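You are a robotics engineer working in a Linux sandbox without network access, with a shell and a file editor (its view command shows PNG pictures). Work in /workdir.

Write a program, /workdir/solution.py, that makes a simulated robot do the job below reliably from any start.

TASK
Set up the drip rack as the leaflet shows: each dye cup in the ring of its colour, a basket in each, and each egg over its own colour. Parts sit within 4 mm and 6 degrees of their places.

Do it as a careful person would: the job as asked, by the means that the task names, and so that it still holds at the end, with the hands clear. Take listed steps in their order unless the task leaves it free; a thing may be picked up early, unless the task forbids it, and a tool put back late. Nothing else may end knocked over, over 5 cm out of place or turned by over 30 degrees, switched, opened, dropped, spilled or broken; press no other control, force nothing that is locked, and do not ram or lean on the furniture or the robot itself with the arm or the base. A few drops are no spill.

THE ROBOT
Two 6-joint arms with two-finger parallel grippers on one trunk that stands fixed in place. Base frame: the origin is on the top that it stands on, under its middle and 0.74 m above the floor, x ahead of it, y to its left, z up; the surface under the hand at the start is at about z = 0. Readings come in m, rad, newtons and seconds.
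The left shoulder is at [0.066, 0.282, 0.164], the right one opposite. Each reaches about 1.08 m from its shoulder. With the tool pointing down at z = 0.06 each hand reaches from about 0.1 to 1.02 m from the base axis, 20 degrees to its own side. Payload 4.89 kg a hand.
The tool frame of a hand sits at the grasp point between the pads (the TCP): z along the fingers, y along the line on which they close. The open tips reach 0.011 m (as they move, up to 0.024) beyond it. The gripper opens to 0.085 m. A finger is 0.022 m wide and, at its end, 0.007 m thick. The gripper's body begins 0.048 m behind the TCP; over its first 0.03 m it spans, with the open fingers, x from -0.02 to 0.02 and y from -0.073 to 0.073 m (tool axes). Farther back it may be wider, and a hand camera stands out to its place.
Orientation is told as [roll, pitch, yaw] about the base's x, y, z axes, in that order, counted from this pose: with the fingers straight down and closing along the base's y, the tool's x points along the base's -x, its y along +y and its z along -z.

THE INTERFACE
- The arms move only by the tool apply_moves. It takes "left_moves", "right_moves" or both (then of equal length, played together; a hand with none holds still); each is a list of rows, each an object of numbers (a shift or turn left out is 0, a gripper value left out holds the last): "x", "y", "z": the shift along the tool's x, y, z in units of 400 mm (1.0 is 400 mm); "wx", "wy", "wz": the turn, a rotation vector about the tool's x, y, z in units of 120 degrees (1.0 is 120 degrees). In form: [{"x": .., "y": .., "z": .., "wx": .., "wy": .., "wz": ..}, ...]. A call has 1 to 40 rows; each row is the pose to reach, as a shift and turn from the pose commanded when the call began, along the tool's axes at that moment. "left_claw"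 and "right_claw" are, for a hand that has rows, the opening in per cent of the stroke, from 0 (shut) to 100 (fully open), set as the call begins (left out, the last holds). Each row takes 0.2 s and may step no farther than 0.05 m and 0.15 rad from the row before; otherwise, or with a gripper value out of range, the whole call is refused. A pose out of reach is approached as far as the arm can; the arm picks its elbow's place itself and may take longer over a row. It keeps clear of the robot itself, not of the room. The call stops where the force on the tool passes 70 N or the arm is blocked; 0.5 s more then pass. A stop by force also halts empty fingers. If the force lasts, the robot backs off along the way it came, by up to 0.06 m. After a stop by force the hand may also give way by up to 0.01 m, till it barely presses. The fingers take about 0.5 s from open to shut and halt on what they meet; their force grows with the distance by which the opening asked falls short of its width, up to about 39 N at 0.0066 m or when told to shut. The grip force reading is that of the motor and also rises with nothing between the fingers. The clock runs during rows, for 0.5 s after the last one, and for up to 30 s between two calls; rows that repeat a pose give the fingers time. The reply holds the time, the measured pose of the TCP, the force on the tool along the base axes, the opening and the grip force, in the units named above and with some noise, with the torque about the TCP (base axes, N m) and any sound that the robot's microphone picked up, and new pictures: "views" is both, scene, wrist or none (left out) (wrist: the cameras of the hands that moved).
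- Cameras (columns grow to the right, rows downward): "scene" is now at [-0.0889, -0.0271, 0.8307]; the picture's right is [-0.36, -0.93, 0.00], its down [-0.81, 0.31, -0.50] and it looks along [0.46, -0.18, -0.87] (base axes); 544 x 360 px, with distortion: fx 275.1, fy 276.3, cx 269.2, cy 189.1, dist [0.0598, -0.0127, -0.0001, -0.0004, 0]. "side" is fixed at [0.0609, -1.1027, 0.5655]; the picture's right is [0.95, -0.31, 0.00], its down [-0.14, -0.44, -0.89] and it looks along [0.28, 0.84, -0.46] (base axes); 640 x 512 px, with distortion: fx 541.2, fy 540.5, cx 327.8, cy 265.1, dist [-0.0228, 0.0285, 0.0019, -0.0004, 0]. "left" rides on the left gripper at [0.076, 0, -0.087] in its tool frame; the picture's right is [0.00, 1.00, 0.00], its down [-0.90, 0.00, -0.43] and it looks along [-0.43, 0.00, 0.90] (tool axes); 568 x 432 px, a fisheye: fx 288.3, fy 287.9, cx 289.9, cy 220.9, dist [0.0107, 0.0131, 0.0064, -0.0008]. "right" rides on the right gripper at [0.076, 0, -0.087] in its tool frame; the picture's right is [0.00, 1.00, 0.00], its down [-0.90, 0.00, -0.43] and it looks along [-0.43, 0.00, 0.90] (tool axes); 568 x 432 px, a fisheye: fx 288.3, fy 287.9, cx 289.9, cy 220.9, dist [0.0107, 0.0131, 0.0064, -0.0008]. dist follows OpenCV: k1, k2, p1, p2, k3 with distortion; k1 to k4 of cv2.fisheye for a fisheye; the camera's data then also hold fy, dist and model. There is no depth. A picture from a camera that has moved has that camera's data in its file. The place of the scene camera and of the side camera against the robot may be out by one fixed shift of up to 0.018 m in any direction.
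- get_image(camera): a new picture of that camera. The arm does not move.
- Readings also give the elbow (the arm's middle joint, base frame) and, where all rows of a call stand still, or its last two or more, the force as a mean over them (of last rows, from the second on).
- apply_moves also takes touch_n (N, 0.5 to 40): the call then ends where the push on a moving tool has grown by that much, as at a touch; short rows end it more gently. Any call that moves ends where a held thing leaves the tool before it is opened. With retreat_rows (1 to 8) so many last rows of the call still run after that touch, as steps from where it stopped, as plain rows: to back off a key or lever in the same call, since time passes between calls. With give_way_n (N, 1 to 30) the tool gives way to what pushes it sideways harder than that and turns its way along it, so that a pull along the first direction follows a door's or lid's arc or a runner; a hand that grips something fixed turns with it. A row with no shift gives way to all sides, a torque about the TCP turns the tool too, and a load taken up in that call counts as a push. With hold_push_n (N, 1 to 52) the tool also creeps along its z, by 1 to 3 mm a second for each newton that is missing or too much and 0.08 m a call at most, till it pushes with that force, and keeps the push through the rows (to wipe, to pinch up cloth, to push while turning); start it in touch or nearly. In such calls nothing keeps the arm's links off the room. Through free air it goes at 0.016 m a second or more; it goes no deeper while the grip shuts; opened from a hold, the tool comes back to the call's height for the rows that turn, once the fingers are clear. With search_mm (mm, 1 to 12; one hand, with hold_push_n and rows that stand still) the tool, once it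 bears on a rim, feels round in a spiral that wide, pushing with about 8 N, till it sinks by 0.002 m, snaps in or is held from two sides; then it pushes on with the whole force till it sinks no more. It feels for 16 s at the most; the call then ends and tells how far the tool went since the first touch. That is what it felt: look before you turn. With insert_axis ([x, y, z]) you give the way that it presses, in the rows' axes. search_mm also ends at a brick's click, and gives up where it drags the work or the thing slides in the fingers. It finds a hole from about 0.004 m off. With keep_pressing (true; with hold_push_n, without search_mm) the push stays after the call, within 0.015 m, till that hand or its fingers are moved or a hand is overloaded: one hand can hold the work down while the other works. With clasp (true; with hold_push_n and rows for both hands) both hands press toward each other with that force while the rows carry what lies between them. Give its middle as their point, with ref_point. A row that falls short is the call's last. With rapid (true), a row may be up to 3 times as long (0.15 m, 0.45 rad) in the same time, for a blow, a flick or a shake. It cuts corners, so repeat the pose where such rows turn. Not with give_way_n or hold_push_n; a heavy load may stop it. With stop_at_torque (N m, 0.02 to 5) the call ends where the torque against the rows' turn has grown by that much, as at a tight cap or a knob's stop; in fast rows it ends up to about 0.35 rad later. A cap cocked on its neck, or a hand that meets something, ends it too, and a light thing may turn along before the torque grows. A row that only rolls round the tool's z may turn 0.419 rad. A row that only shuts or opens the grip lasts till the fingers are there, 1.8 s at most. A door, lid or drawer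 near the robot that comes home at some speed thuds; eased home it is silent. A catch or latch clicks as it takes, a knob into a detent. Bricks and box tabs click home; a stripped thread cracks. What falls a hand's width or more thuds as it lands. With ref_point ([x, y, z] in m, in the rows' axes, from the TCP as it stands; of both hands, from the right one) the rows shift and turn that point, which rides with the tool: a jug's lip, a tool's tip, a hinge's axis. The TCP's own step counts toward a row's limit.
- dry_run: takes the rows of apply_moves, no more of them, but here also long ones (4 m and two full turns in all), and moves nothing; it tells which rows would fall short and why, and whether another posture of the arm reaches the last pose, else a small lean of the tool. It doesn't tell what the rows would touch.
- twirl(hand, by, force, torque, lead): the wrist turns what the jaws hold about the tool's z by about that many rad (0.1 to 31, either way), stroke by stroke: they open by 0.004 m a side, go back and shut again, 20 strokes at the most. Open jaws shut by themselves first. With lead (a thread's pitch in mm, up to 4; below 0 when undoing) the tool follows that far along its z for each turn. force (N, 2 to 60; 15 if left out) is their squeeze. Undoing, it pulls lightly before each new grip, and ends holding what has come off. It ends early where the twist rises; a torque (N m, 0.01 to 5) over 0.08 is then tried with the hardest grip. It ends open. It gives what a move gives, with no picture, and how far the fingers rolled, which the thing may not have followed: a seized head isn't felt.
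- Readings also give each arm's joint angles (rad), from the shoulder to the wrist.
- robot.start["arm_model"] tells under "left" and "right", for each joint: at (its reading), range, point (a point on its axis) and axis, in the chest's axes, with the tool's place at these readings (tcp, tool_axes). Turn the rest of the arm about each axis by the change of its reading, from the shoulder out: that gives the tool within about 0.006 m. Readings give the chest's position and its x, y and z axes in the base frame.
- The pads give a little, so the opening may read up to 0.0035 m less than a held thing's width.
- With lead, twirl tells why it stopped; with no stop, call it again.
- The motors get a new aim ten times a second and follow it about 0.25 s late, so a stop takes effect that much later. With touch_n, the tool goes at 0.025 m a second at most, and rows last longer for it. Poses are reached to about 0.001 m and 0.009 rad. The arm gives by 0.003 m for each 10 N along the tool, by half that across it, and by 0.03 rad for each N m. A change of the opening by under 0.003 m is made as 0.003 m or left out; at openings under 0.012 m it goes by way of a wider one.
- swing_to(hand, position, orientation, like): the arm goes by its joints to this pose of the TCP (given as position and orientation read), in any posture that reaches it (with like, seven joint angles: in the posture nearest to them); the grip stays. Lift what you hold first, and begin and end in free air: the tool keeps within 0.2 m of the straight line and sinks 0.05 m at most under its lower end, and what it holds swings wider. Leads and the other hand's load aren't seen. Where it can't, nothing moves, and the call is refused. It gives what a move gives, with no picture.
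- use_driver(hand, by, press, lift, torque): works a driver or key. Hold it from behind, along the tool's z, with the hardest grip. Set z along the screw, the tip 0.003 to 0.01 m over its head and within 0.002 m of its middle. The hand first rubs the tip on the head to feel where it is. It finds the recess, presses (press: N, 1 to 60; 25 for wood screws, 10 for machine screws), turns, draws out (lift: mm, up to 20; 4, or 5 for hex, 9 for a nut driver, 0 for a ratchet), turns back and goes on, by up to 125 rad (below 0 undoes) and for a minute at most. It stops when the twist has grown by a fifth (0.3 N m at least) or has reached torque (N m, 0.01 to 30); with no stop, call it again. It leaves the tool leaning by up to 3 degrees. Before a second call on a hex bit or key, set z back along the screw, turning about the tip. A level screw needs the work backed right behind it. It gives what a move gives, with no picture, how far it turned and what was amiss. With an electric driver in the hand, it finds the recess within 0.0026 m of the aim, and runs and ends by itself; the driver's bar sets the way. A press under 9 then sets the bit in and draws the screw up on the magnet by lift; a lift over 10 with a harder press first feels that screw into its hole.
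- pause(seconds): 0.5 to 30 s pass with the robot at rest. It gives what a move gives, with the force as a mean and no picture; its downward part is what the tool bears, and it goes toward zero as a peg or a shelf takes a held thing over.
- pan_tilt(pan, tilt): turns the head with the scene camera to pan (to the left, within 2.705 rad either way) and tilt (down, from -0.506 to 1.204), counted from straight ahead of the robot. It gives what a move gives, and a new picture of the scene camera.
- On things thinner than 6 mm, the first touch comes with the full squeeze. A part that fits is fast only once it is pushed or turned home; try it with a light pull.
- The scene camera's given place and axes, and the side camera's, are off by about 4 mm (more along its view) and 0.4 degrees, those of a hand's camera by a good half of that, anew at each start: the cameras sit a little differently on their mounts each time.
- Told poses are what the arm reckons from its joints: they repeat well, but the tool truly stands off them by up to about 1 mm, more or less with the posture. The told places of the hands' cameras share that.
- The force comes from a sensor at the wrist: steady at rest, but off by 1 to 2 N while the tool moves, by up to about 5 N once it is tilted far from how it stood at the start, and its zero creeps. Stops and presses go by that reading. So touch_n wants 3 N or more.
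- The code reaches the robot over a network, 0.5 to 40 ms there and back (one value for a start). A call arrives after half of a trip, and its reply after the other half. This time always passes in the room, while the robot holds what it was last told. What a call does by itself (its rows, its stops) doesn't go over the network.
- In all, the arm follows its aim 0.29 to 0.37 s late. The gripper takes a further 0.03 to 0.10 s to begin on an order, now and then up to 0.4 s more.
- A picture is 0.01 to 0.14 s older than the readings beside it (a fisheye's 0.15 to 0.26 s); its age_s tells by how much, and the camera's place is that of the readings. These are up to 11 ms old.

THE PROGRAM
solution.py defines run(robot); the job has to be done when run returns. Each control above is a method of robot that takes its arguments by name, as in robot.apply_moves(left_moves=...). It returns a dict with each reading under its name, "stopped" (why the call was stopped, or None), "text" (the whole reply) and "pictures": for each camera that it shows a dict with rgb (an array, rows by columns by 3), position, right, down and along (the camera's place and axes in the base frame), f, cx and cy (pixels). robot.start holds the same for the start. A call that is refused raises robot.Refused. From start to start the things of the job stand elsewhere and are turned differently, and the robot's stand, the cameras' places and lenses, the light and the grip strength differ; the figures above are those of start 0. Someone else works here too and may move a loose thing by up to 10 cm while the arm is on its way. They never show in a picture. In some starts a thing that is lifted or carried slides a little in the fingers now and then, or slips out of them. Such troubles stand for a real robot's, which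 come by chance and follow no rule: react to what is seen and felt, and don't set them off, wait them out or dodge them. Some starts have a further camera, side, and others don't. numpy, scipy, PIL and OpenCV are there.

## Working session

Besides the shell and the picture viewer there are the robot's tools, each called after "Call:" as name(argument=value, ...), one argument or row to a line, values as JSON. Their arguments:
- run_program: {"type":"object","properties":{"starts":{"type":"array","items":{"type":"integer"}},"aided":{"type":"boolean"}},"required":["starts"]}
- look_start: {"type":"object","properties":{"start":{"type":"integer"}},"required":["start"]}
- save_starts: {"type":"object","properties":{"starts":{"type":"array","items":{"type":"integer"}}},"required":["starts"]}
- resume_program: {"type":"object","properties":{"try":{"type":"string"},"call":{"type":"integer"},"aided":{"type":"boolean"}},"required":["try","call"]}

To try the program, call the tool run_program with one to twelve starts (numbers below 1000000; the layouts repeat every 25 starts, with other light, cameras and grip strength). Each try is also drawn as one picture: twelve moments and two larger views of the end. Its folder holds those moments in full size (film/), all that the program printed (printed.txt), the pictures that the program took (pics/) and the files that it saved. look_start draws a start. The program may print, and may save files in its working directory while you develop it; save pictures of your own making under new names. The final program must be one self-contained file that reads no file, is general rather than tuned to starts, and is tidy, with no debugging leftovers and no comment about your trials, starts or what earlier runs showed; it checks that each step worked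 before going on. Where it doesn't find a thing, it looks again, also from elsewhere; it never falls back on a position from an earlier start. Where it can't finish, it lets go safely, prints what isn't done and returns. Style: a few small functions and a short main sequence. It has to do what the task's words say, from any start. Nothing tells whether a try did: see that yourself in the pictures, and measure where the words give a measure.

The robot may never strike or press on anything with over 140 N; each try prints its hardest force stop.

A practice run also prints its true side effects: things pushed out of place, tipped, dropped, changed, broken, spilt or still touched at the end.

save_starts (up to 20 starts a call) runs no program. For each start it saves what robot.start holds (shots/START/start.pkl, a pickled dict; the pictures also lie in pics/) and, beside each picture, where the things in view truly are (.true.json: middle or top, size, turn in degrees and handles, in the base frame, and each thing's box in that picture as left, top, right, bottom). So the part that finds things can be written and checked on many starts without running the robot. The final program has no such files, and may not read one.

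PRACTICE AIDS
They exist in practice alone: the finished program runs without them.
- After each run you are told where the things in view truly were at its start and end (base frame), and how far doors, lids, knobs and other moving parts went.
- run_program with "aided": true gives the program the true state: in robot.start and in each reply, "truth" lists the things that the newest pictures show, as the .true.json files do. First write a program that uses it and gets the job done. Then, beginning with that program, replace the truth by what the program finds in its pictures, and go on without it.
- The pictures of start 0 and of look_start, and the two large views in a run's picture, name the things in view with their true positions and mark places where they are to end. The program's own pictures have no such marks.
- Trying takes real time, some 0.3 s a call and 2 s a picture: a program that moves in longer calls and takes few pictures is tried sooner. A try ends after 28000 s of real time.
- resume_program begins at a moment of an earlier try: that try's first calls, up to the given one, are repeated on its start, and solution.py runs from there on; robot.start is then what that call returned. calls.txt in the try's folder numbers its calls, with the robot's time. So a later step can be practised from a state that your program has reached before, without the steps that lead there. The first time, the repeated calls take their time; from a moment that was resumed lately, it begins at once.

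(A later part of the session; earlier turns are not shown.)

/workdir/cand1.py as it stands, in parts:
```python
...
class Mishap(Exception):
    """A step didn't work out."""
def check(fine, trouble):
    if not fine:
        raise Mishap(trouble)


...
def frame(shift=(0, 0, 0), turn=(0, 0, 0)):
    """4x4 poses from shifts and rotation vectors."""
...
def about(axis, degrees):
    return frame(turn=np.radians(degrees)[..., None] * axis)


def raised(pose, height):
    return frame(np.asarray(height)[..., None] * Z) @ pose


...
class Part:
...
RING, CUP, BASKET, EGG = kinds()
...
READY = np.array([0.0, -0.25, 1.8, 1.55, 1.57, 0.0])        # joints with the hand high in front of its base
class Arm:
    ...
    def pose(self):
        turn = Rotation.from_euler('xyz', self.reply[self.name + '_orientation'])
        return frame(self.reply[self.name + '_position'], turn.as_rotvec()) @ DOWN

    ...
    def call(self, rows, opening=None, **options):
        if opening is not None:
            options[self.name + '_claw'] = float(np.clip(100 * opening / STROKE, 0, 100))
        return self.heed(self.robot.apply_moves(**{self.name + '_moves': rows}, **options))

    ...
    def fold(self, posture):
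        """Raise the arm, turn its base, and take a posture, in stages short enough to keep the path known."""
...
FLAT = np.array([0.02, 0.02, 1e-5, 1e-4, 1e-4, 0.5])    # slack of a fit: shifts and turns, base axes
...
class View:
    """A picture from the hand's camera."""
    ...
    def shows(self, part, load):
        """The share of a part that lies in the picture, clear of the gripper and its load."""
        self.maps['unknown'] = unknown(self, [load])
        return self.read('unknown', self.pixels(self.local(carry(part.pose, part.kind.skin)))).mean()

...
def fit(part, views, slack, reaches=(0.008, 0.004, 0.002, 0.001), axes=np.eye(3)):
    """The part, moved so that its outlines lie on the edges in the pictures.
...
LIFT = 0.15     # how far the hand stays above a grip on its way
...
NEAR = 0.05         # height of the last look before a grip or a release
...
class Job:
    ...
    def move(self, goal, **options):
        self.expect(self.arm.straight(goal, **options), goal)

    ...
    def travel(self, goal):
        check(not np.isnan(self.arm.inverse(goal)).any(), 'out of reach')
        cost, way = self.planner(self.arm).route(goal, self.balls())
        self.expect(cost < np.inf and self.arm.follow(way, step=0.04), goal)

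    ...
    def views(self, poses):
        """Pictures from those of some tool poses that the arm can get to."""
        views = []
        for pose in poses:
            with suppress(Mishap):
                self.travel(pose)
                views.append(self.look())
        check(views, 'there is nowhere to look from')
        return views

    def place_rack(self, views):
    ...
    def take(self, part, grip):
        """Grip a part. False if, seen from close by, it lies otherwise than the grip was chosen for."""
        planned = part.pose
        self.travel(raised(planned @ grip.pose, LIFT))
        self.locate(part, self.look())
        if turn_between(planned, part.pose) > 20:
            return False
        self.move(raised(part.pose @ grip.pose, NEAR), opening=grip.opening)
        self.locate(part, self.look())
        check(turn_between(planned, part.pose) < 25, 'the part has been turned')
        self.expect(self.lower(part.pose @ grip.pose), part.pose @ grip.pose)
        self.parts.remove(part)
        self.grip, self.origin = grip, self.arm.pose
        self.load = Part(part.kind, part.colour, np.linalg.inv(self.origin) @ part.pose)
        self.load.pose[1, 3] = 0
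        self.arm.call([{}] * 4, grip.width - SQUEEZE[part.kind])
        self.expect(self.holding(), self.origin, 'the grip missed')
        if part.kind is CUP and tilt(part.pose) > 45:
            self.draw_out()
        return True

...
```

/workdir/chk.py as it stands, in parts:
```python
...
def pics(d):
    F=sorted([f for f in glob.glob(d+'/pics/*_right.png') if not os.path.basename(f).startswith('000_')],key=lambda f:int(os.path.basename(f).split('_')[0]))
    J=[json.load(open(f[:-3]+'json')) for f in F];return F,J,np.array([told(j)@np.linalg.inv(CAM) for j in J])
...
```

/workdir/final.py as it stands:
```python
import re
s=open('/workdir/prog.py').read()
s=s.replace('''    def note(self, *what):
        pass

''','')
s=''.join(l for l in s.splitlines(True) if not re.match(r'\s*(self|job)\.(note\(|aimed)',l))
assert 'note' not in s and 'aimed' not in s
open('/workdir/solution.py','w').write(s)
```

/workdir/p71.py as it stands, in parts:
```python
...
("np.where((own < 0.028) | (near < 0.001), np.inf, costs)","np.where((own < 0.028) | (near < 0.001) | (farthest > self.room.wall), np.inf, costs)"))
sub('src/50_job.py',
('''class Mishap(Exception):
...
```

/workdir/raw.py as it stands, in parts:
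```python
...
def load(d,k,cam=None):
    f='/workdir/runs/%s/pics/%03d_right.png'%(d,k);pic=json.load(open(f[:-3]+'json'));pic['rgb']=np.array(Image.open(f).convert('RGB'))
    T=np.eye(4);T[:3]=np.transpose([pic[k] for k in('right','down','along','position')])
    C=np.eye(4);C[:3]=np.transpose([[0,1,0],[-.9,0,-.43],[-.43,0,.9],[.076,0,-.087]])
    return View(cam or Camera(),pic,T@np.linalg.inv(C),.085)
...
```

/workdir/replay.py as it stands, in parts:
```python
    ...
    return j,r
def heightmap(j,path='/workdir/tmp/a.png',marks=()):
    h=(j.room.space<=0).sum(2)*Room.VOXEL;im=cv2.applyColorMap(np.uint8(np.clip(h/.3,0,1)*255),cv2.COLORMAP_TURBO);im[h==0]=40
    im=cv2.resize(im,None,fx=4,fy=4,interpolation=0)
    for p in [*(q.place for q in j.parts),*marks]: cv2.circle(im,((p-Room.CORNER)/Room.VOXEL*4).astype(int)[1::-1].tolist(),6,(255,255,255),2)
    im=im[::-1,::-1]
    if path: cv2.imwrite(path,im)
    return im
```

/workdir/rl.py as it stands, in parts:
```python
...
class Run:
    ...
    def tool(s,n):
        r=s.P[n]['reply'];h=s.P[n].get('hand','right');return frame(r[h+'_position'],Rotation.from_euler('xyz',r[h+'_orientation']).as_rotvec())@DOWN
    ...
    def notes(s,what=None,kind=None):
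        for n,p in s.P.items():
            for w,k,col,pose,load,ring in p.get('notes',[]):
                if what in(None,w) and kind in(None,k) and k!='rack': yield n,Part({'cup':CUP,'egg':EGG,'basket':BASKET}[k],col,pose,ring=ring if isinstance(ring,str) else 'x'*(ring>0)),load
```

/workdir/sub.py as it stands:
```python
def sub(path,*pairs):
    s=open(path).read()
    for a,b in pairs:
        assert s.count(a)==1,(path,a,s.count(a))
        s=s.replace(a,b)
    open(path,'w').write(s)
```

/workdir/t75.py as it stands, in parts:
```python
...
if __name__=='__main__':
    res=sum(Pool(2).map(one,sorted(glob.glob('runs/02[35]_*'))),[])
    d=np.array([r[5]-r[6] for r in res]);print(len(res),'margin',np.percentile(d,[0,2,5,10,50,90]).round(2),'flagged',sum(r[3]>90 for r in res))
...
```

```bash
cd /workdir && cp -r src src_cand1 && python - <<'E'
from sub import sub
sub('src/50_job.py',
('''        planned = part.pose
        self.travel(raised(planned @ grip.pose, LIFT))
''','''        planned = part.pose
        self.arm.call([{}] * 2, grip.opening)
        self.travel(raised(planned @ grip.pose, LIFT))
'''),
('''        self.move(raised(part.pose @ grip.pose, NEAR), opening=grip.opening)
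''','''        self.move(raised(part.pose @ grip.pose, NEAR))
'''),
('''        """Pictures from those of some tool poses that the arm can get to."""
''','''        """Pictures from those of some tool poses that the arm can get to. If it is hemmed in, it draws itself up."""
'''),
('''        check(views, 'there is nowhere to look from')
        return views
''','''        if not views:
            self.arm.fold(READY)
            raise Mishap('there is nowhere to look from')
        return views
'''))
E
sh build.sh; python final.py; diff cand1.py solution.py; awk 'length>120{print NR": "length}' solution.py
cat > t84.py <<'E'
# does the narrower hand hide the egg in the hover picture? masks only, on logged hover views
from rl import *
res=[]
for d in sorted(glob.glob('runs/02[35]_*'))+sorted(glob.glob('runs/028_*'))[:0]:
    r=Run(os.path.basename(d))
    for n,p,l in r.notes('locate','egg'):
        if p.ring or r.tool(n)[2,3]<.13 or r.P[n].get('hand')!='right': continue
        f=r.files[r.idx[n]];pic=json.load(open(f[:-3]+'json'));pic['rgb']=np.array(Image.open(f).convert('RGB'));row=[]
        for gap in .085,.064,.054:
            v=View(r.cam,pic,r.tool(n),gap);s=fit(p,[v],FLAT,(.004,.002,.001));row+=[v.shows(p,Part(EGG,'red',frame(-Z))),s.match,s.match-fit(replace(s,pose=s.pose@about(X,180)),[v],FLAT).match]
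        res.append(row)
res=np.array(res);print(len(res));print('min',res.min(0).round(2));print('p5 ',np.percentile(res,5,axis=0).round(2))
E
python t84.py
```

```text
934c934
<         """Pictures from those of some tool poses that the arm can get to."""
---
>         """Pictures from those of some tool poses that the arm can get to. If it is hemmed in, it draws itself up."""
940c940,942
<         check(views, 'there is nowhere to look from')
---
>         if not views:
>             self.arm.fold(READY)
>             raise Mishap('there is nowhere to look from')
1015a1018
>         self.arm.call([{}] * 2, grip.opening)
1020c1023
<         self.move(raised(part.pose @ grip.pose, NEAR), opening=grip.opening)
---
>         self.move(raised(part.pose @ grip.pose, NEAR))
98
min [ 0.78  0.74 -0.19  0.78  0.74 -0.19  0.78  0.74 -0.19]
p5  [0.97 0.85 0.14 0.97 0.85 0.14 0.97 0.85 0.14]
```

```bash
cd /workdir && cp solution.py cand2.py
python -c "import solution"
```

```text
(no output)
```

Call:
run_program(
  starts=[909,910,911,912,913,914,915,916,917,918],
)

```text
start 909: the program ran to its end; ended at 1385 s after 616 calls; force stops 0; side effects: none; picture: runs/029_start909/film.png
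truly, at the start (base frame, m): red dye cup middle [0.41, 0.2, 0.038], turned -1.0 degrees; drip basket middle [0.241, -0.396, 0.026], turned 94.0 degrees; red egg middle [0.201, -0.134, 0.021], turned 90.0 degrees; yellow dye cup middle [0.306, 0.206, 0.038], turned 178.0 degrees; drip basket middle [0.379, -0.508, 0.026], turned 91.0 degrees; yellow egg middle [0.168, -0.269, 0.021], turned 105.0 degrees; green dye cup middle [0.224, 0.093, 0.038], turned -104.0 degrees; drip basket middle [0.397, -0.412, 0.026], turned 85.0 degrees; green egg middle [0.14, -0.021, 0.021], turned 26.0 degrees; blue dye cup middle [0.618, 0.148, 0.038], turned -5.0 degrees; drip basket middle [0.611, -0.435, 0.026], turned 57.0 degrees; blue egg middle [0.259, -0.293, 0.021], turned 107.0 degrees; leaflet middle [0.592, -0.13, 0.133], turned -86.0 degrees; drip rack middle [0.417, -0.105, 0.025], turned -90.0 degrees; leaflet middle [0.621, 0.745, 0.133], turned -90.0 degrees; egg tray middle [0.435, 0.565, 0.021], turned -90.0 degrees
truly, at the end (base frame, m): red dye cup middle [0.418, 0.028, 0.056], turned -121.0 degrees; drip basket middle [0.419, 0.028, 0.1], turned -90.0 degrees; red egg middle [0.419, 0.028, 0.1], turned 125.0 degrees; yellow dye cup middle [0.418, -0.062, 0.056], turned 132.0 degrees; drip basket middle [0.417, -0.062, 0.1], turned -89.0 degrees; yellow egg middle [0.417, -0.062, 0.1], turned 177.0 degrees; green dye cup middle [0.417, -0.149, 0.056], turned 140.0 degrees; drip basket middle [0.417, -0.15, 0.1], turned -90.0 degrees; green egg middle [0.417, -0.149, 0.1], turned 133.0 degrees; blue dye cup middle [0.418, -0.238, 0.056], turned 115.0 degrees; drip basket middle [0.418, -0.237, 0.1], turned -88.0 degrees; blue egg middle [0.418, -0.237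, 0.1], turned 139.0 degrees; drip rack middle [0.417, -0.105, 0.025], turned -90.0 degrees; leaflet middle [0.592, -0.13, 0.133], turned -86.0 degrees; egg holder middle [0.272, -0.105, 0.007], turned -90.0 degrees; steel post middle [0.262, 0.345, 0.066], turned -90.0 degrees

start 910: the program ran to its end; ended at 1438 s after 662 calls; force stops 0; side effects: none; picture: runs/029_start910/film.png
truly, at the start (base frame, m): red dye cup middle [0.411, -0.214, 0.038], turned -103.0 degrees; drip basket middle [0.156, -0.655, 0.026], turned 120.0 degrees; red egg middle [0.297, -0.287, 0.021], turned -135.0 degrees; yellow dye cup middle [0.247, -0.148, 0.038], turned -147.0 degrees; drip basket middle [0.176, -0.811, 0.026], turned 69.0 degrees; yellow egg middle [0.184, -0.53, 0.021], turned 138.0 degrees; green dye cup middle [0.178, -0.282, 0.038], turned -161.0 degrees; drip basket middle [0.359, -0.773, 0.026], turned -112.0 degrees; green egg middle [0.304, -0.655, 0.035], turned -94.0 degrees; blue dye cup middle [0.556, -0.228, 0.038], turned 1.0 degrees; drip basket middle [0.48, -0.822, 0.026], turned 140.0 degrees; blue egg middle [0.22, -0.417, 0.021], turned -50.0 degrees; clear cover middle [0.412, -0.02, 0.054], turned -90.0 degrees; drip rack middle [0.417, -0.505, 0.025], turned -90.0 degrees; egg holder middle [0.31, -0.553, 0.007], turned -94.0 degrees; steel post middle [0.262, -0.055, 0.066], turned -90.0 degrees
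truly, at the end (base frame, m): red dye cup middle [0.417, -0.374, 0.056], turned 32.0 degrees; drip basket middle [0.418, -0.638, 0.1], turned -91.0 degrees; red egg middle [0.417, -0.374, 0.1], turned 56.0 degrees; yellow dye cup middle [0.417, -0.461, 0.056], turned 15.0 degrees; drip basket middle [0.417, -0.374, 0.1], turned -90.0 degrees; yellow egg middle [0.417, -0.461, 0.1], turned 147.0 degrees; green dye cup middle [0.417, -0.55, 0.056], turned -177.0 degrees; drip basket middle [0.416, -0.55, 0.1], turned -88.0 degrees; green egg middle [0.416, -0.55, 0.1], turned -123.0 degrees; blue dye cup middle [0.418, -0.637, 0.056], turned -60.0 degrees; drip basket middle [0.417, -0.461, 0.1], turned -92.0 degrees; blue egg middle [0.418, -0.637, 0.1], turned 20.0 degrees; drip rack middle [0.417, -0.505, 0.025], turned -90.0 degrees; leaflet middle [0.589, -0.526, 0.133], turned -89.0 degrees; egg holder middle [0.31, -0.553, 0.007], turned -93.0 degrees; steel post middle [0.262, -0.055, 0.066], turned -90.0 degrees
Looking afresh: the blue cup has gone.

start 911: the program ran to its end; ended at 1526 s after 702 calls; force stops 0; side effects: none; picture: runs/029_start911/film.png
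truly, at the start (base frame, m): red dye cup middle [0.372, 0.164, 0.038], turned -64.0 degrees; drip basket middle [0.092, -0.213, 0.026], turned -86.0 degrees; red egg middle [0.318, -0.5, 0.021], turned -132.0 degrees; yellow dye cup middle [0.113, 0.211, 0.038], turned 156.0 degrees; drip basket middle [0.196, -0.339, 0.026], turned -74.0 degrees; yellow egg middle [0.189, -0.191, 0.021], turned 123.0 degrees; green dye cup middle [0.23, 0.113, 0.038], turned -135.0 degrees; drip basket middle [0.371, -0.386, 0.026], turned -31.0 degrees; green egg middle [0.133, -0.006, 0.021], turned -114.0 degrees; blue dye cup middle [0.51, 0.209, 0.038], turned -158.0 degrees; drip basket middle [0.542, -0.407, 0.026], turned -90.0 degrees; blue egg middle [0.297, -0.283, 0.021], turned -180.0 degrees; leaflet middle [0.578, -0.094, 0.133], turned -90.0 degrees; drip rack middle [0.417, -0.105, 0.025], turned -90.0 degrees; clear cover middle [0.412, 0.38, 0.054], turned -90.0 degrees; egg holder middle [0.272, -0.105, 0.007], turned -90.0 degrees
truly, at the end (base frame, m): red dye cup middle [0.416, 0.027, 0.056], turned 130.0 degrees; drip basket middle [0.415, -0.149, 0.1], turned -90.0 degrees; red egg middle [0.416, 0.028, 0.1], turned -161.0 degrees; yellow dye cup middle [0.416, -0.061, 0.056], turned 5.0 degrees; drip basket middle [0.415, -0.061, 0.1], turned -90.0 degrees; yellow egg middle [0.415, -0.061, 0.1], turned 153.0 degrees; green dye cup middle [0.416, -0.149, 0.056], turned 60.0 degrees; drip basket middle [0.416, 0.028, 0.1], turned -90.0 degrees; green egg middle [0.415, -0.148, 0.1], turned 169.0 degrees; blue dye cup middle [0.417, -0.237, 0.056], turned 113.0 degrees; drip basket middle [0.417, -0.238, 0.1], turned -90.0 degrees; blue egg middle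 [0.417, -0.238, 0.1], turned 138.0 degrees; drip rack middle [0.417, -0.105, 0.025], turned -90.0 degrees; leaflet middle [0.578, -0.094, 0.133], turned -90.0 degrees; egg holder middle [0.272, -0.105, 0.007], turned -90.0 degrees; steel post middle [0.262, 0.345, 0.066], turned -90.0 degrees

start 912: the program ran to its end; ended at 1357 s after 639 calls; force stops 0; side effects: none; picture: runs/029_start912/film.png
truly, at the start (base frame, m): red dye cup middle [0.345, 0.242, 0.038], turned -149.0 degrees; drip basket middle [0.293, -0.321, 0.026], turned -129.0 degrees; red egg middle [0.178, 0.022, 0.021], turned -148.0 degrees; yellow dye cup middle [0.159, 0.246, 0.038], turned -168.0 degrees; drip basket middle [0.19, -0.447, 0.026], turned 169.0 degrees; yellow egg middle [0.408, 0.145, 0.021], turned 155.0 degrees; green dye cup middle [0.241, 0.122, 0.038], turned -104.0 degrees; drip basket middle [0.356, -0.435, 0.026], turned 98.0 degrees; green egg middle [0.189, -0.216, 0.021], turned 121.0 degrees; blue dye cup middle [0.588, 0.226, 0.038], turned 165.0 degrees; drip basket middle [0.5, -0.386, 0.026], turned -121.0 degrees; blue egg middle [0.116, 0.11, 0.021], turned -156.0 degrees; egg tray middle [0.435, 0.565, 0.021], turned -90.0 degrees; clear cover middle [0.412, 0.38, 0.054], turned -90.0 degrees; leaflet middle [0.621, 0.745, 0.133], turned -90.0 degrees; egg tray middle [0.277, 0.565, 0.021], turned -90.0 degrees
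truly, at the end (base frame, m): red dye cup middle [0.418, 0.027, 0.056], turned -165.0 degrees; drip basket middle [0.418, -0.061, 0.1], turned -89.0 degrees; red egg middle [0.417, 0.027, 0.1], turned 127.0 degrees; yellow dye cup middle [0.418, -0.061, 0.056], turned 40.0 degrees; drip basket middle [0.419, -0.236, 0.1], turned -92.0 degrees; yellow egg middle [0.418, -0.061, 0.1], turned 172.0 degrees; green dye cup middle [0.417, -0.148, 0.056], turned 156.0 degrees; drip basket middle [0.417, 0.027, 0.1], turned -95.0 degrees; green egg middle [0.418, -0.149, 0.1], turned 161.0 degrees; blue dye cup middle [0.418, -0.237, 0.056], turned -91.0 degrees; drip basket middle [0.418, -0.149, 0.1], turned -90.0 degrees; blue egg middle [0.419, -0.236, 0.1], turned -20.0 degrees; drip rack middle [0.417, -0.105, 0.025], turned -90.0 degrees; leaflet middle [0.608, -0.078, 0.133], turned -90.0 degrees; egg holder middle [0.272, -0.105, 0.007], turned -90.0 degrees; steel post middle [0.262, 0.345, 0.066], turned -90.0 degrees
Looking afresh: something is in the way.

start 913: the program ran to its end; ended at 1558 s after 729 calls; force stops 0; side effects: none; picture: runs/029_start913/film.png
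truly, at the start (base frame, m): red dye cup middle [0.302, -0.265, 0.038], turned -89.0 degrees; drip basket middle [0.28, -0.816, 0.026], turned -163.0 degrees; red egg middle [0.43, -0.881, 0.021], turned 73.0 degrees; yellow dye cup middle [0.189, -0.348, 0.038], turned -178.0 degrees; drip basket middle [0.158, -0.87, 0.026], turned 178.0 degrees; yellow egg middle [0.59, -0.347, 0.021], turned -144.0 degrees; green dye cup middle [0.14, -0.626, 0.038], turned -36.0 degrees; drip basket middle [0.419, -0.968, 0.026], turned 93.0 degrees; green egg middle [0.182, -0.782, 0.021], turned -78.0 degrees; blue dye cup middle [0.489, -0.337, 0.038], turned -87.0 degrees; drip basket middle [0.292, -0.947, 0.026], turned 166.0 degrees; blue egg middle [0.333, -0.355, 0.021], turned 166.0 degrees; clear cover middle [0.412, -0.12, 0.054], turned -90.0 degrees; egg tray middle [0.435, 0.065, 0.021], turned -90.0 degrees; drip rack middle [0.417, -0.605, 0.025], turned -90.0 degrees; egg holder middle [0.272, -0.605, 0.007], turned -90.0 degrees
truly, at the end (base frame, m): red dye cup middle [0.418, -0.474, 0.056], turned -14.0 degrees; drip basket middle [0.418, -0.737, 0.1], turned -91.0 degrees; red egg middle [0.417, -0.473, 0.1], turned -147.0 degrees; yellow dye cup middle [0.418, -0.561, 0.056], turned -56.0 degrees; drip basket middle [0.417, -0.473, 0.1], turned -90.0 degrees; yellow egg middle [0.418, -0.562, 0.1], turned -124.0 degrees; green dye cup middle [0.418, -0.65, 0.056], turned 115.0 degrees; drip basket middle [0.418, -0.651, 0.1], turned -90.0 degrees; green egg middle [0.418, -0.651, 0.1], turned -123.0 degrees; blue dye cup middle [0.417, -0.738, 0.056], turned -12.0 degrees; drip basket middle [0.418, -0.562, 0.1], turned -91.0 degrees; blue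 egg middle [0.419, -0.738, 0.1], turned 167.0 degrees; drip rack middle [0.417, -0.605, 0.025], turned -90.0 degrees; egg holder middle [0.272, -0.605, 0.007], turned -90.0 degrees; leaflet middle [0.596, -0.655, 0.133], turned -90.0 degrees; steel post middle [0.262, -0.155, 0.066], turned -90.0 degrees

start 914: the program ran to its end; ended at 1274 s after 571 calls; force stops 0; side effects: none; picture: runs/029_start914/film.png
truly, at the start (base frame, m): red dye cup middle [0.211, 0.165, 0.038], turned -172.0 degrees; drip basket middle [0.152, -0.312, 0.026], turned 13.0 degrees; red egg middle [0.279, -0.204, 0.035], turned -93.0 degrees; yellow dye cup middle [0.344, 0.138, 0.038], turned -70.0 degrees; drip basket middle [0.187, -0.524, 0.026], turned -76.0 degrees; yellow egg middle [0.286, -0.068, 0.035], turned -93.0 degrees; green dye cup middle [0.279, 0.021, 0.038], turned -98.0 degrees; drip basket middle [0.289, -0.377, 0.026], turned 44.0 degrees; green egg middle [0.136, -0.14, 0.021], turned -126.0 degrees; blue dye cup middle [0.501, 0.103, 0.038], turned 153.0 degrees; drip basket middle [0.406, -0.504, 0.026], turned 31.0 degrees; blue egg middle [0.184, -0.045, 0.021], turned -177.0 degrees; leaflet middle [0.613, -0.201, 0.133], turned -90.0 degrees; drip rack middle [0.417, -0.205, 0.025], turned -90.0 degrees; clear cover middle [0.412, 0.28, 0.054], turned -90.0 degrees; egg holder middle [0.281, -0.17, 0.007], turned -93.0 degrees
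truly, at the end (base frame, m): red dye cup middle [0.418, -0.072, 0.056], turned 82.0 degrees; drip basket middle [0.418, -0.071, 0.1], turned -90.0 degrees; red egg middle [0.418, -0.071, 0.1], turned -137.0 degrees; yellow dye cup middle [0.418, -0.16, 0.056], turned -99.0 degrees; drip basket middle [0.418, -0.247, 0.1], turned -90.0 degrees; yellow egg middle [0.419, -0.159, 0.1], turned -138.0 degrees; green dye cup middle [0.418, -0.248, 0.056], turned -158.0 degrees; drip basket middle [0.419, -0.159, 0.1], turned -92.0 degrees; green egg middle [0.419, -0.247, 0.1], turned 145.0 degrees; blue dye cup middle [0.417, -0.336, 0.056], turned -56.0 degrees; drip basket middle [0.417, -0.336, 0.1], turned -90.0 degrees; blue egg middle [0.418, -0.335, 0.1], turned 124.0 degrees; drip rack middle [0.417, -0.205, 0.025], turned -90.0 degrees; egg holder middle [0.281, -0.17, 0.007], turned -93.0 degrees; leaflet middle [0.613, -0.201, 0.133], turned -90.0 degrees; steel post middle [0.262, 0.245, 0.066], turned -90.0 degrees

start 915: the program ran to its end; ended at 1344 s after 599 calls; force stops 0; side effects: none; picture: runs/029_start915/film.png
truly, at the start (base frame, m): red dye cup middle [0.384, 0.236, 0.038], turned -103.0 degrees; drip basket middle [0.119, -0.224, 0.026], turned -22.0 degrees; red egg middle [0.272, -0.139, 0.035], turned -90.0 degrees; yellow dye cup middle [0.111, 0.133, 0.038], turned -99.0 degrees; drip basket middle [0.229, -0.425, 0.026], turned 122.0 degrees; yellow egg middle [0.286, 0.259, 0.021], turned -10.0 degrees; green dye cup middle [0.262, 0.123, 0.038], turned 32.0 degrees; drip basket middle [0.246, -0.308, 0.026], turned 88.0 degrees; green egg middle [0.166, 0.022, 0.021], turned -171.0 degrees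; blue dye cup middle [0.556, 0.237, 0.038], turned -122.0 degrees; drip basket middle [0.451, -0.437, 0.026], turned -58.0 degrees; blue egg middle [0.162, -0.108, 0.021], turned 20.0 degrees; leaflet middle [0.603, -0.146, 0.133], turned -88.0 degrees; leaflet middle [0.621, 0.745, 0.133], turned -90.0 degrees; drip rack middle [0.417, -0.105, 0.025], turned -90.0 degrees; egg tray middle [0.435, 0.565, 0.021], turned -90.0 degrees
truly, at the end (base frame, m): red dye cup middle [0.417, 0.028, 0.056], turned 78.0 degrees; drip basket middle [0.417, -0.234, 0.1], turned -90.0 degrees; red egg middle [0.418, 0.027, 0.1], turned 168.0 degrees; yellow dye cup middle [0.416, -0.06, 0.056], turned 69.0 degrees; drip basket middle [0.417, -0.059, 0.1], turned -91.0 degrees; yellow egg middle [0.417, -0.059, 0.1], turned 140.0 degrees; green dye cup middle [0.417, -0.148, 0.056], turned 106.0 degrees; drip basket middle [0.418, 0.027, 0.1], turned -89.0 degrees; green egg middle [0.419, -0.147, 0.1], turned 169.0 degrees; blue dye cup middle [0.417, -0.235, 0.056], turned 88.0 degrees; drip basket middle [0.419, -0.147, 0.1], turned -90.0 degrees; blue egg middle [0.417, -0.234, 0.1], turned 140.0 degrees; drip rack middle [0.417, -0.105, 0.025], turned -90.0 degrees; egg holder middle [0.272, -0.105, 0.007], turned -90.0 degrees; leaflet middle [0.603, -0.146, 0.133], turned -88.0 degrees; steel post middle [0.262, 0.345, 0.066], turned -90.0 degrees

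start 916: the program ran to its end; ended at 1378 s after 639 calls; force stops 0; side effects: none; picture: runs/029_start916/film.png
truly, at the start (base frame, m): red dye cup middle [0.645, 0.193, 0.038], turned -124.0 degrees; drip basket middle [0.127, -0.289, 0.026], turned -144.0 degrees; red egg middle [0.153, -0.107, 0.021], turned -149.0 degrees; yellow dye cup middle [0.107, 0.224, 0.038], turned -166.0 degrees; drip basket middle [0.259, -0.358, 0.026], turned -148.0 degrees; yellow egg middle [0.381, 0.156, 0.021], turned -168.0 degrees; green dye cup middle [0.298, 0.172, 0.038], turned -2.0 degrees; drip basket middle [0.405, -0.444, 0.026], turned -19.0 degrees; green egg middle [0.386, -0.345, 0.021], turned -38.0 degrees; blue dye cup middle [0.456, 0.241, 0.038], turned 164.0 degrees; drip basket middle [0.595, -0.439, 0.026], turned -166.0 degrees; blue egg middle [0.334, -0.02, 0.021], turned -91.0 degrees; leaflet middle [0.594, -0.118, 0.133], turned -89.0 degrees; drip rack middle [0.417, -0.105, 0.025], turned -90.0 degrees; leaflet middle [0.621, 0.745, 0.133], turned -90.0 degrees; egg tray middle [0.435, 0.565, 0.021], turned -90.0 degrees
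truly, at the end (base frame, m): red dye cup middle [0.416, 0.026, 0.056], turned 162.0 degrees; drip basket middle [0.416, 0.025, 0.1], turned -89.0 degrees; red egg middle [0.416, 0.025, 0.1], turned -139.0 degrees; yellow dye cup middle [0.416, -0.062, 0.056], turned 28.0 degrees; drip basket middle [0.417, -0.238, 0.1], turned -91.0 degrees; yellow egg middle [0.416, -0.062, 0.1], turned 140.0 degrees; green dye cup middle [0.416, -0.15, 0.056], turned 87.0 degrees; drip basket middle [0.416, -0.062, 0.1], turned -90.0 degrees; green egg middle [0.415, -0.15, 0.1], turned 162.0 degrees; blue dye cup middle [0.416, -0.237, 0.056], turned 44.0 degrees; drip basket middle [0.415, -0.15, 0.1], turned -91.0 degrees; blue egg middle [0.417, -0.238, 0.1], turned 139.0 degrees; drip rack middle [0.417, -0.105, 0.025], turned -90.0 degrees; leaflet middle [0.594, -0.118, 0.133], turned -89.0 degrees; egg holder middle [0.272, -0.105, 0.007], turned -90.0 degrees; steel post middle [0.262, 0.345, 0.066], turned -90.0 degrees
Looking afresh: the yellow cup has gone.

start 917: the program ran to its end; ended at 1126 s after 502 calls; force stops 0; side effects: none; picture: runs/029_start917/film.png
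truly, at the start (base frame, m): red dye cup middle [0.362, 0.214, 0.038], turned 37.0 degrees; drip basket middle [0.187, -0.233, 0.026], turned 120.0 degrees; red egg middle [0.304, -0.155, 0.035], turned -97.0 degrees; yellow dye cup middle [0.167, 0.262, 0.038], turned 7.0 degrees; drip basket middle [0.202, -0.354, 0.026], turned -5.0 degrees; yellow egg middle [0.169, -0.033, 0.021], turned 4.0 degrees; green dye cup middle [0.242, 0.156, 0.038], turned -97.0 degrees; drip basket middle [0.354, -0.41, 0.026], turned -43.0 degrees; green egg middle [0.132, 0.089, 0.021], turned 129.0 degrees; blue dye cup middle [0.539, 0.109, 0.038], turned -89.0 degrees; drip basket middle [0.477, -0.452, 0.026], turned 136.0 degrees; blue egg middle [0.155, -0.129, 0.021], turned 26.0 degrees; clear cover middle [0.412, 0.38, 0.054], turned -90.0 degrees; leaflet middle [0.601, -0.167, 0.133], turned -91.0 degrees; egg tray middle [0.435, 0.565, 0.021], turned -90.0 degrees; steel post middle [0.262, 0.345, 0.066], turned -90.0 degrees
truly, at the end (base frame, m): red dye cup middle [0.417, 0.027, 0.056], turned -158.0 degrees; drip basket middle [0.416, 0.026, 0.1], turned -89.0 degrees; red egg middle [0.416, 0.026, 0.1], turned 26.0 degrees; yellow dye cup middle [0.418, -0.062, 0.056], turned 23.0 degrees; drip basket middle [0.419, -0.061, 0.1], turned -94.0 degrees; yellow egg middle [0.419, -0.061, 0.1], turned -39.0 degrees; green dye cup middle [0.416, -0.15, 0.056], turned -97.0 degrees; drip basket middle [0.417, -0.238, 0.1], turned -91.0 degrees; green egg middle [0.416, -0.149, 0.1], turned 166.0 degrees; blue dye cup middle [0.417, -0.237, 0.056], turned -179.0 degrees; drip basket middle [0.416, -0.149, 0.1], turned -92.0 degrees; blue egg middle [0.417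, -0.238, 0.1], turned 167.0 degrees; drip rack middle [0.417, -0.105, 0.025], turned -90.0 degrees; egg holder middle [0.307, -0.122, 0.007], turned -97.0 degrees; leaflet middle [0.601, -0.167, 0.133], turned -91.0 degrees; steel post middle [0.262, 0.345, 0.066], turned -90.0 degrees
Looking afresh: the white basket has gone.

start 918: the program ran to its end; ended at 1405 s after 641 calls; force stops 0; side effects: none; picture: runs/029_start918/film.png
truly, at the start (base frame, m): red dye cup middle [0.421, -0.219, 0.038], turned 118.0 degrees; drip basket middle [0.367, -0.884, 0.026], turned 73.0 degrees; red egg middle [0.136, -0.604, 0.021], turned -105.0 degrees; yellow dye cup middle [0.298, -0.267, 0.038], turned 33.0 degrees; drip basket middle [0.136, -0.814, 0.026], turned 164.0 degrees; yellow egg middle [0.201, -0.46, 0.021], turned 116.0 degrees; green dye cup middle [0.164, -0.258, 0.038], turned 50.0 degrees; drip basket middle [0.176, -0.707, 0.026], turned 173.0 degrees; green egg middle [0.358, -0.771, 0.021], turned -89.0 degrees; blue dye cup middle [0.555, -0.163, 0.038], turned 136.0 degrees; drip basket middle [0.539, -0.764, 0.026], turned -106.0 degrees; blue egg middle [0.309, -0.467, 0.035], turned -97.0 degrees; clear cover middle [0.412, -0.02, 0.054], turned -90.0 degrees; leaflet middle [0.588, -0.469, 0.133], turned -89.0 degrees; drip rack middle [0.417, -0.505, 0.025], turned -90.0 degrees; steel post middle [0.262, -0.055, 0.066], turned -90.0 degrees
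truly, at the end (base frame, m): red dye cup middle [0.416, -0.372, 0.056], turned -62.0 degrees; drip basket middle [0.416, -0.46, 0.1], turned -89.0 degrees; red egg middle [0.417, -0.373, 0.1], turned -150.0 degrees; yellow dye cup middle [0.416, -0.461, 0.056], turned -97.0 degrees; drip basket middle [0.417, -0.637, 0.1], turned -91.0 degrees; yellow egg middle [0.417, -0.46, 0.1], turned -176.0 degrees; green dye cup middle [0.416, -0.549, 0.056], turned 155.0 degrees; drip basket middle [0.416, -0.373, 0.1], turned -91.0 degrees; green egg middle [0.415, -0.549, 0.1], turned -145.0 degrees; blue dye cup middle [0.418, -0.637, 0.056], turned -148.0 degrees; drip basket middle [0.415, -0.549, 0.1], turned -89.0 degrees; blue egg middle [0.417, -0.637, 0.1], turned 111.0 degrees; drip rack middle [0.417, -0.505, 0.025], turned -90.0 degrees; leaflet middle [0.588, -0.469, 0.133], turned -89.0 degrees; egg holder middle [0.304, -0.501, 0.007], turned -97.0 degrees; steel post middle [0.262, -0.055, 0.066], turned -90.0 degrees
```

```bash
cd /workdir
python chk.py 029; cat > t85.py <<'E'
from chk import *
ims=[]
for d in sorted(glob.glob('runs/029_*')):
    F,J,T=pics(d);im=np.array(Image.open(F[-1]).convert('RGB'))[90:330,40:540].copy();cv2.putText(im,d[-3:],(5,20),0,.7,(255,255,255),2);ims.append(im)
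Image.fromarray(np.vstack([np.hstack(ims[i:i+2]) for i in range(0,10,2)])).save('tmp/a.png')
E
python t85.py
```

```text
029_start909  r 2.7(m0.76) end 3.0 | y 0.5(m0.71) end 1.0 | g 0.9(m0.73) end 0.8 | b 3.3(m0.71) end 3.2
029_start910  r 0.5(m0.75) end 0.7 | y 1.1(m0.72) end 0.8 | g 1.0(m0.65) end 1.1 | b 2.9(m0.70) end 3.3
029_start911  r 1.2(m0.74) end 0.2 | y 1.5(m0.72) end 2.7 | g 1.9(m0.70) end 1.8 | b 1.3(m0.71) end 1.1
029_start912  r 1.1(m0.76) end 0.8 | y 0.7(m0.71) end 2.1 | g 1.5(m0.73) end 1.4 | b 0.2(m0.72) end 0.5
029_start913  r 1.3(m0.74) end 2.2 | y 1.1(m0.72) end 1.0 | g 0.6(m0.68) end 1.2 | b 2.6(m0.69) end 2.1
029_start914  r 0.7(m0.75) end 1.8 | y 1.1(m0.71) end 1.7 | g 1.1(m0.69) end 1.1 | b 0.6(m0.73) end 0.7
029_start915  r 0.9(m0.72) end 1.6 | y 0.1(m0.74) end 0.9 | g 2.2(m0.68) end 1.9 | b 0.3(m0.73) end 0.2
029_start916  r 1.1(m0.76) end 1.4 | y 1.8(m0.72) end 3.3 | g 1.1(m0.72) end 2.0 | b 0.5(m0.69) end 0.6
029_start917  r 3.1(m0.73) end 3.6 | y 1.2(m0.76) end 0.7 | g 0.5(m0.72) end 1.0 | b 3.1(m0.71) end 3.2
029_start918  r 1.0(m0.72) end 2.0 | y 1.4(m0.70) end 1.4 | g 0.8(m0.67) end 0.1 | b 0.8(m0.72) end 1.5
```

View /workdir/tmp/a.png

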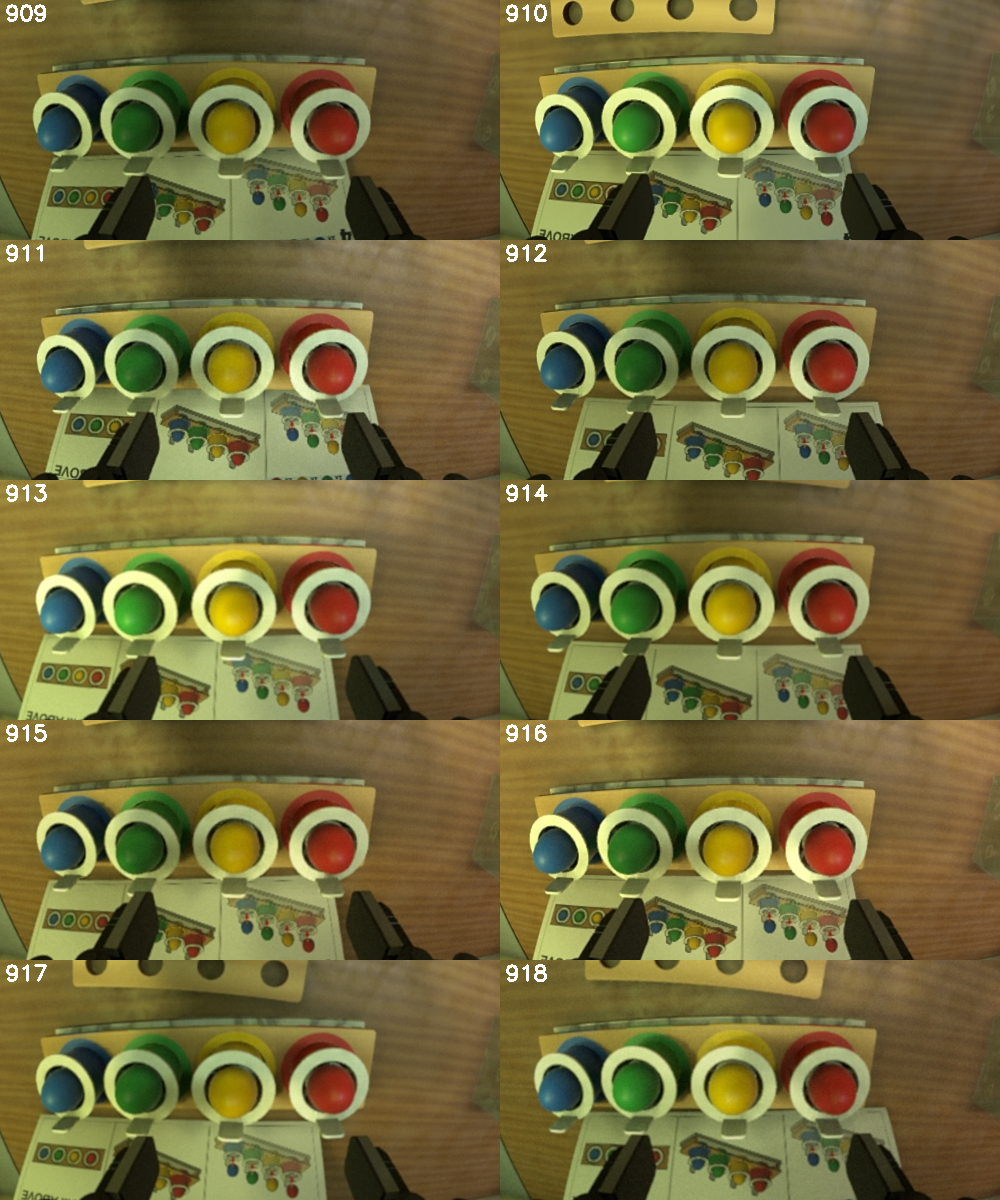

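```bash
cd /workdir && cmp solution.py cand2.py && echo same && python -m py_compile solution.py && wc -l solution.py && grep -nE "open\(|pickle|truth|imwrite|\.save\(|np\.load|start [0-9]|trial|debug" solution.py; grep -n "print(" solution.py; tail -45 solution.py
```

```text
same
1232 solution.py
1215:                    print(f'Not done: the {kind.name} of the {ring} ring is', 'off its place.' if part else 'missing.')
1230:            print(f'Looking afresh: {trouble}.')
    def bring(self):
        """Make the easiest move that is due."""
        choices = list(self.choices())
        check(choices, 'a part is not in sight')
        for part, ring in sorted(choices, key=lambda choice: (not choice[0].ring, self.plan(*choice)[0])):
            self.corrections[part.kind, ring] += bool(part.ring)
            if part.kind is EGG and part.ring and tilt(part.pose) < 30:
                return self.straighten(part)
            cost, grip, arm, stop = self.plan(part, ring, detours=True)
            if cost < RISKY:
                break
        check(cost < RISKY, 'there is no room for a grip')
        self.use(arm)
        if not self.take(part, grip):
            return
        if stop is None:
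            self.install(part, ring)
        else:
            self.put(self.transfer(stop, None))
            self.use(self.right)
            self.survey()

    def report(self):
        for kind in ORDER:
            for ring in COLOURS:
                part = self.seated(kind, ring)
                if not part or error(part, self.seat(kind, ring)) > 1:
                    print(f'Not done: the {kind.name} of the {ring} ring is', 'off its place.' if part else 'missing.')


def run(robot):
    job = Job(robot)
    for _ in range(12):
        try:
            job.use(job.right)
            job.survey()
            for _ in range(40):
                if job.todo():
                    job.bring()
            job.confirm()
            break
        except (Mishap, robot.Refused) as trouble:
            print(f'Looking afresh: {trouble}.')
            job.let_go()
    job.report()
```

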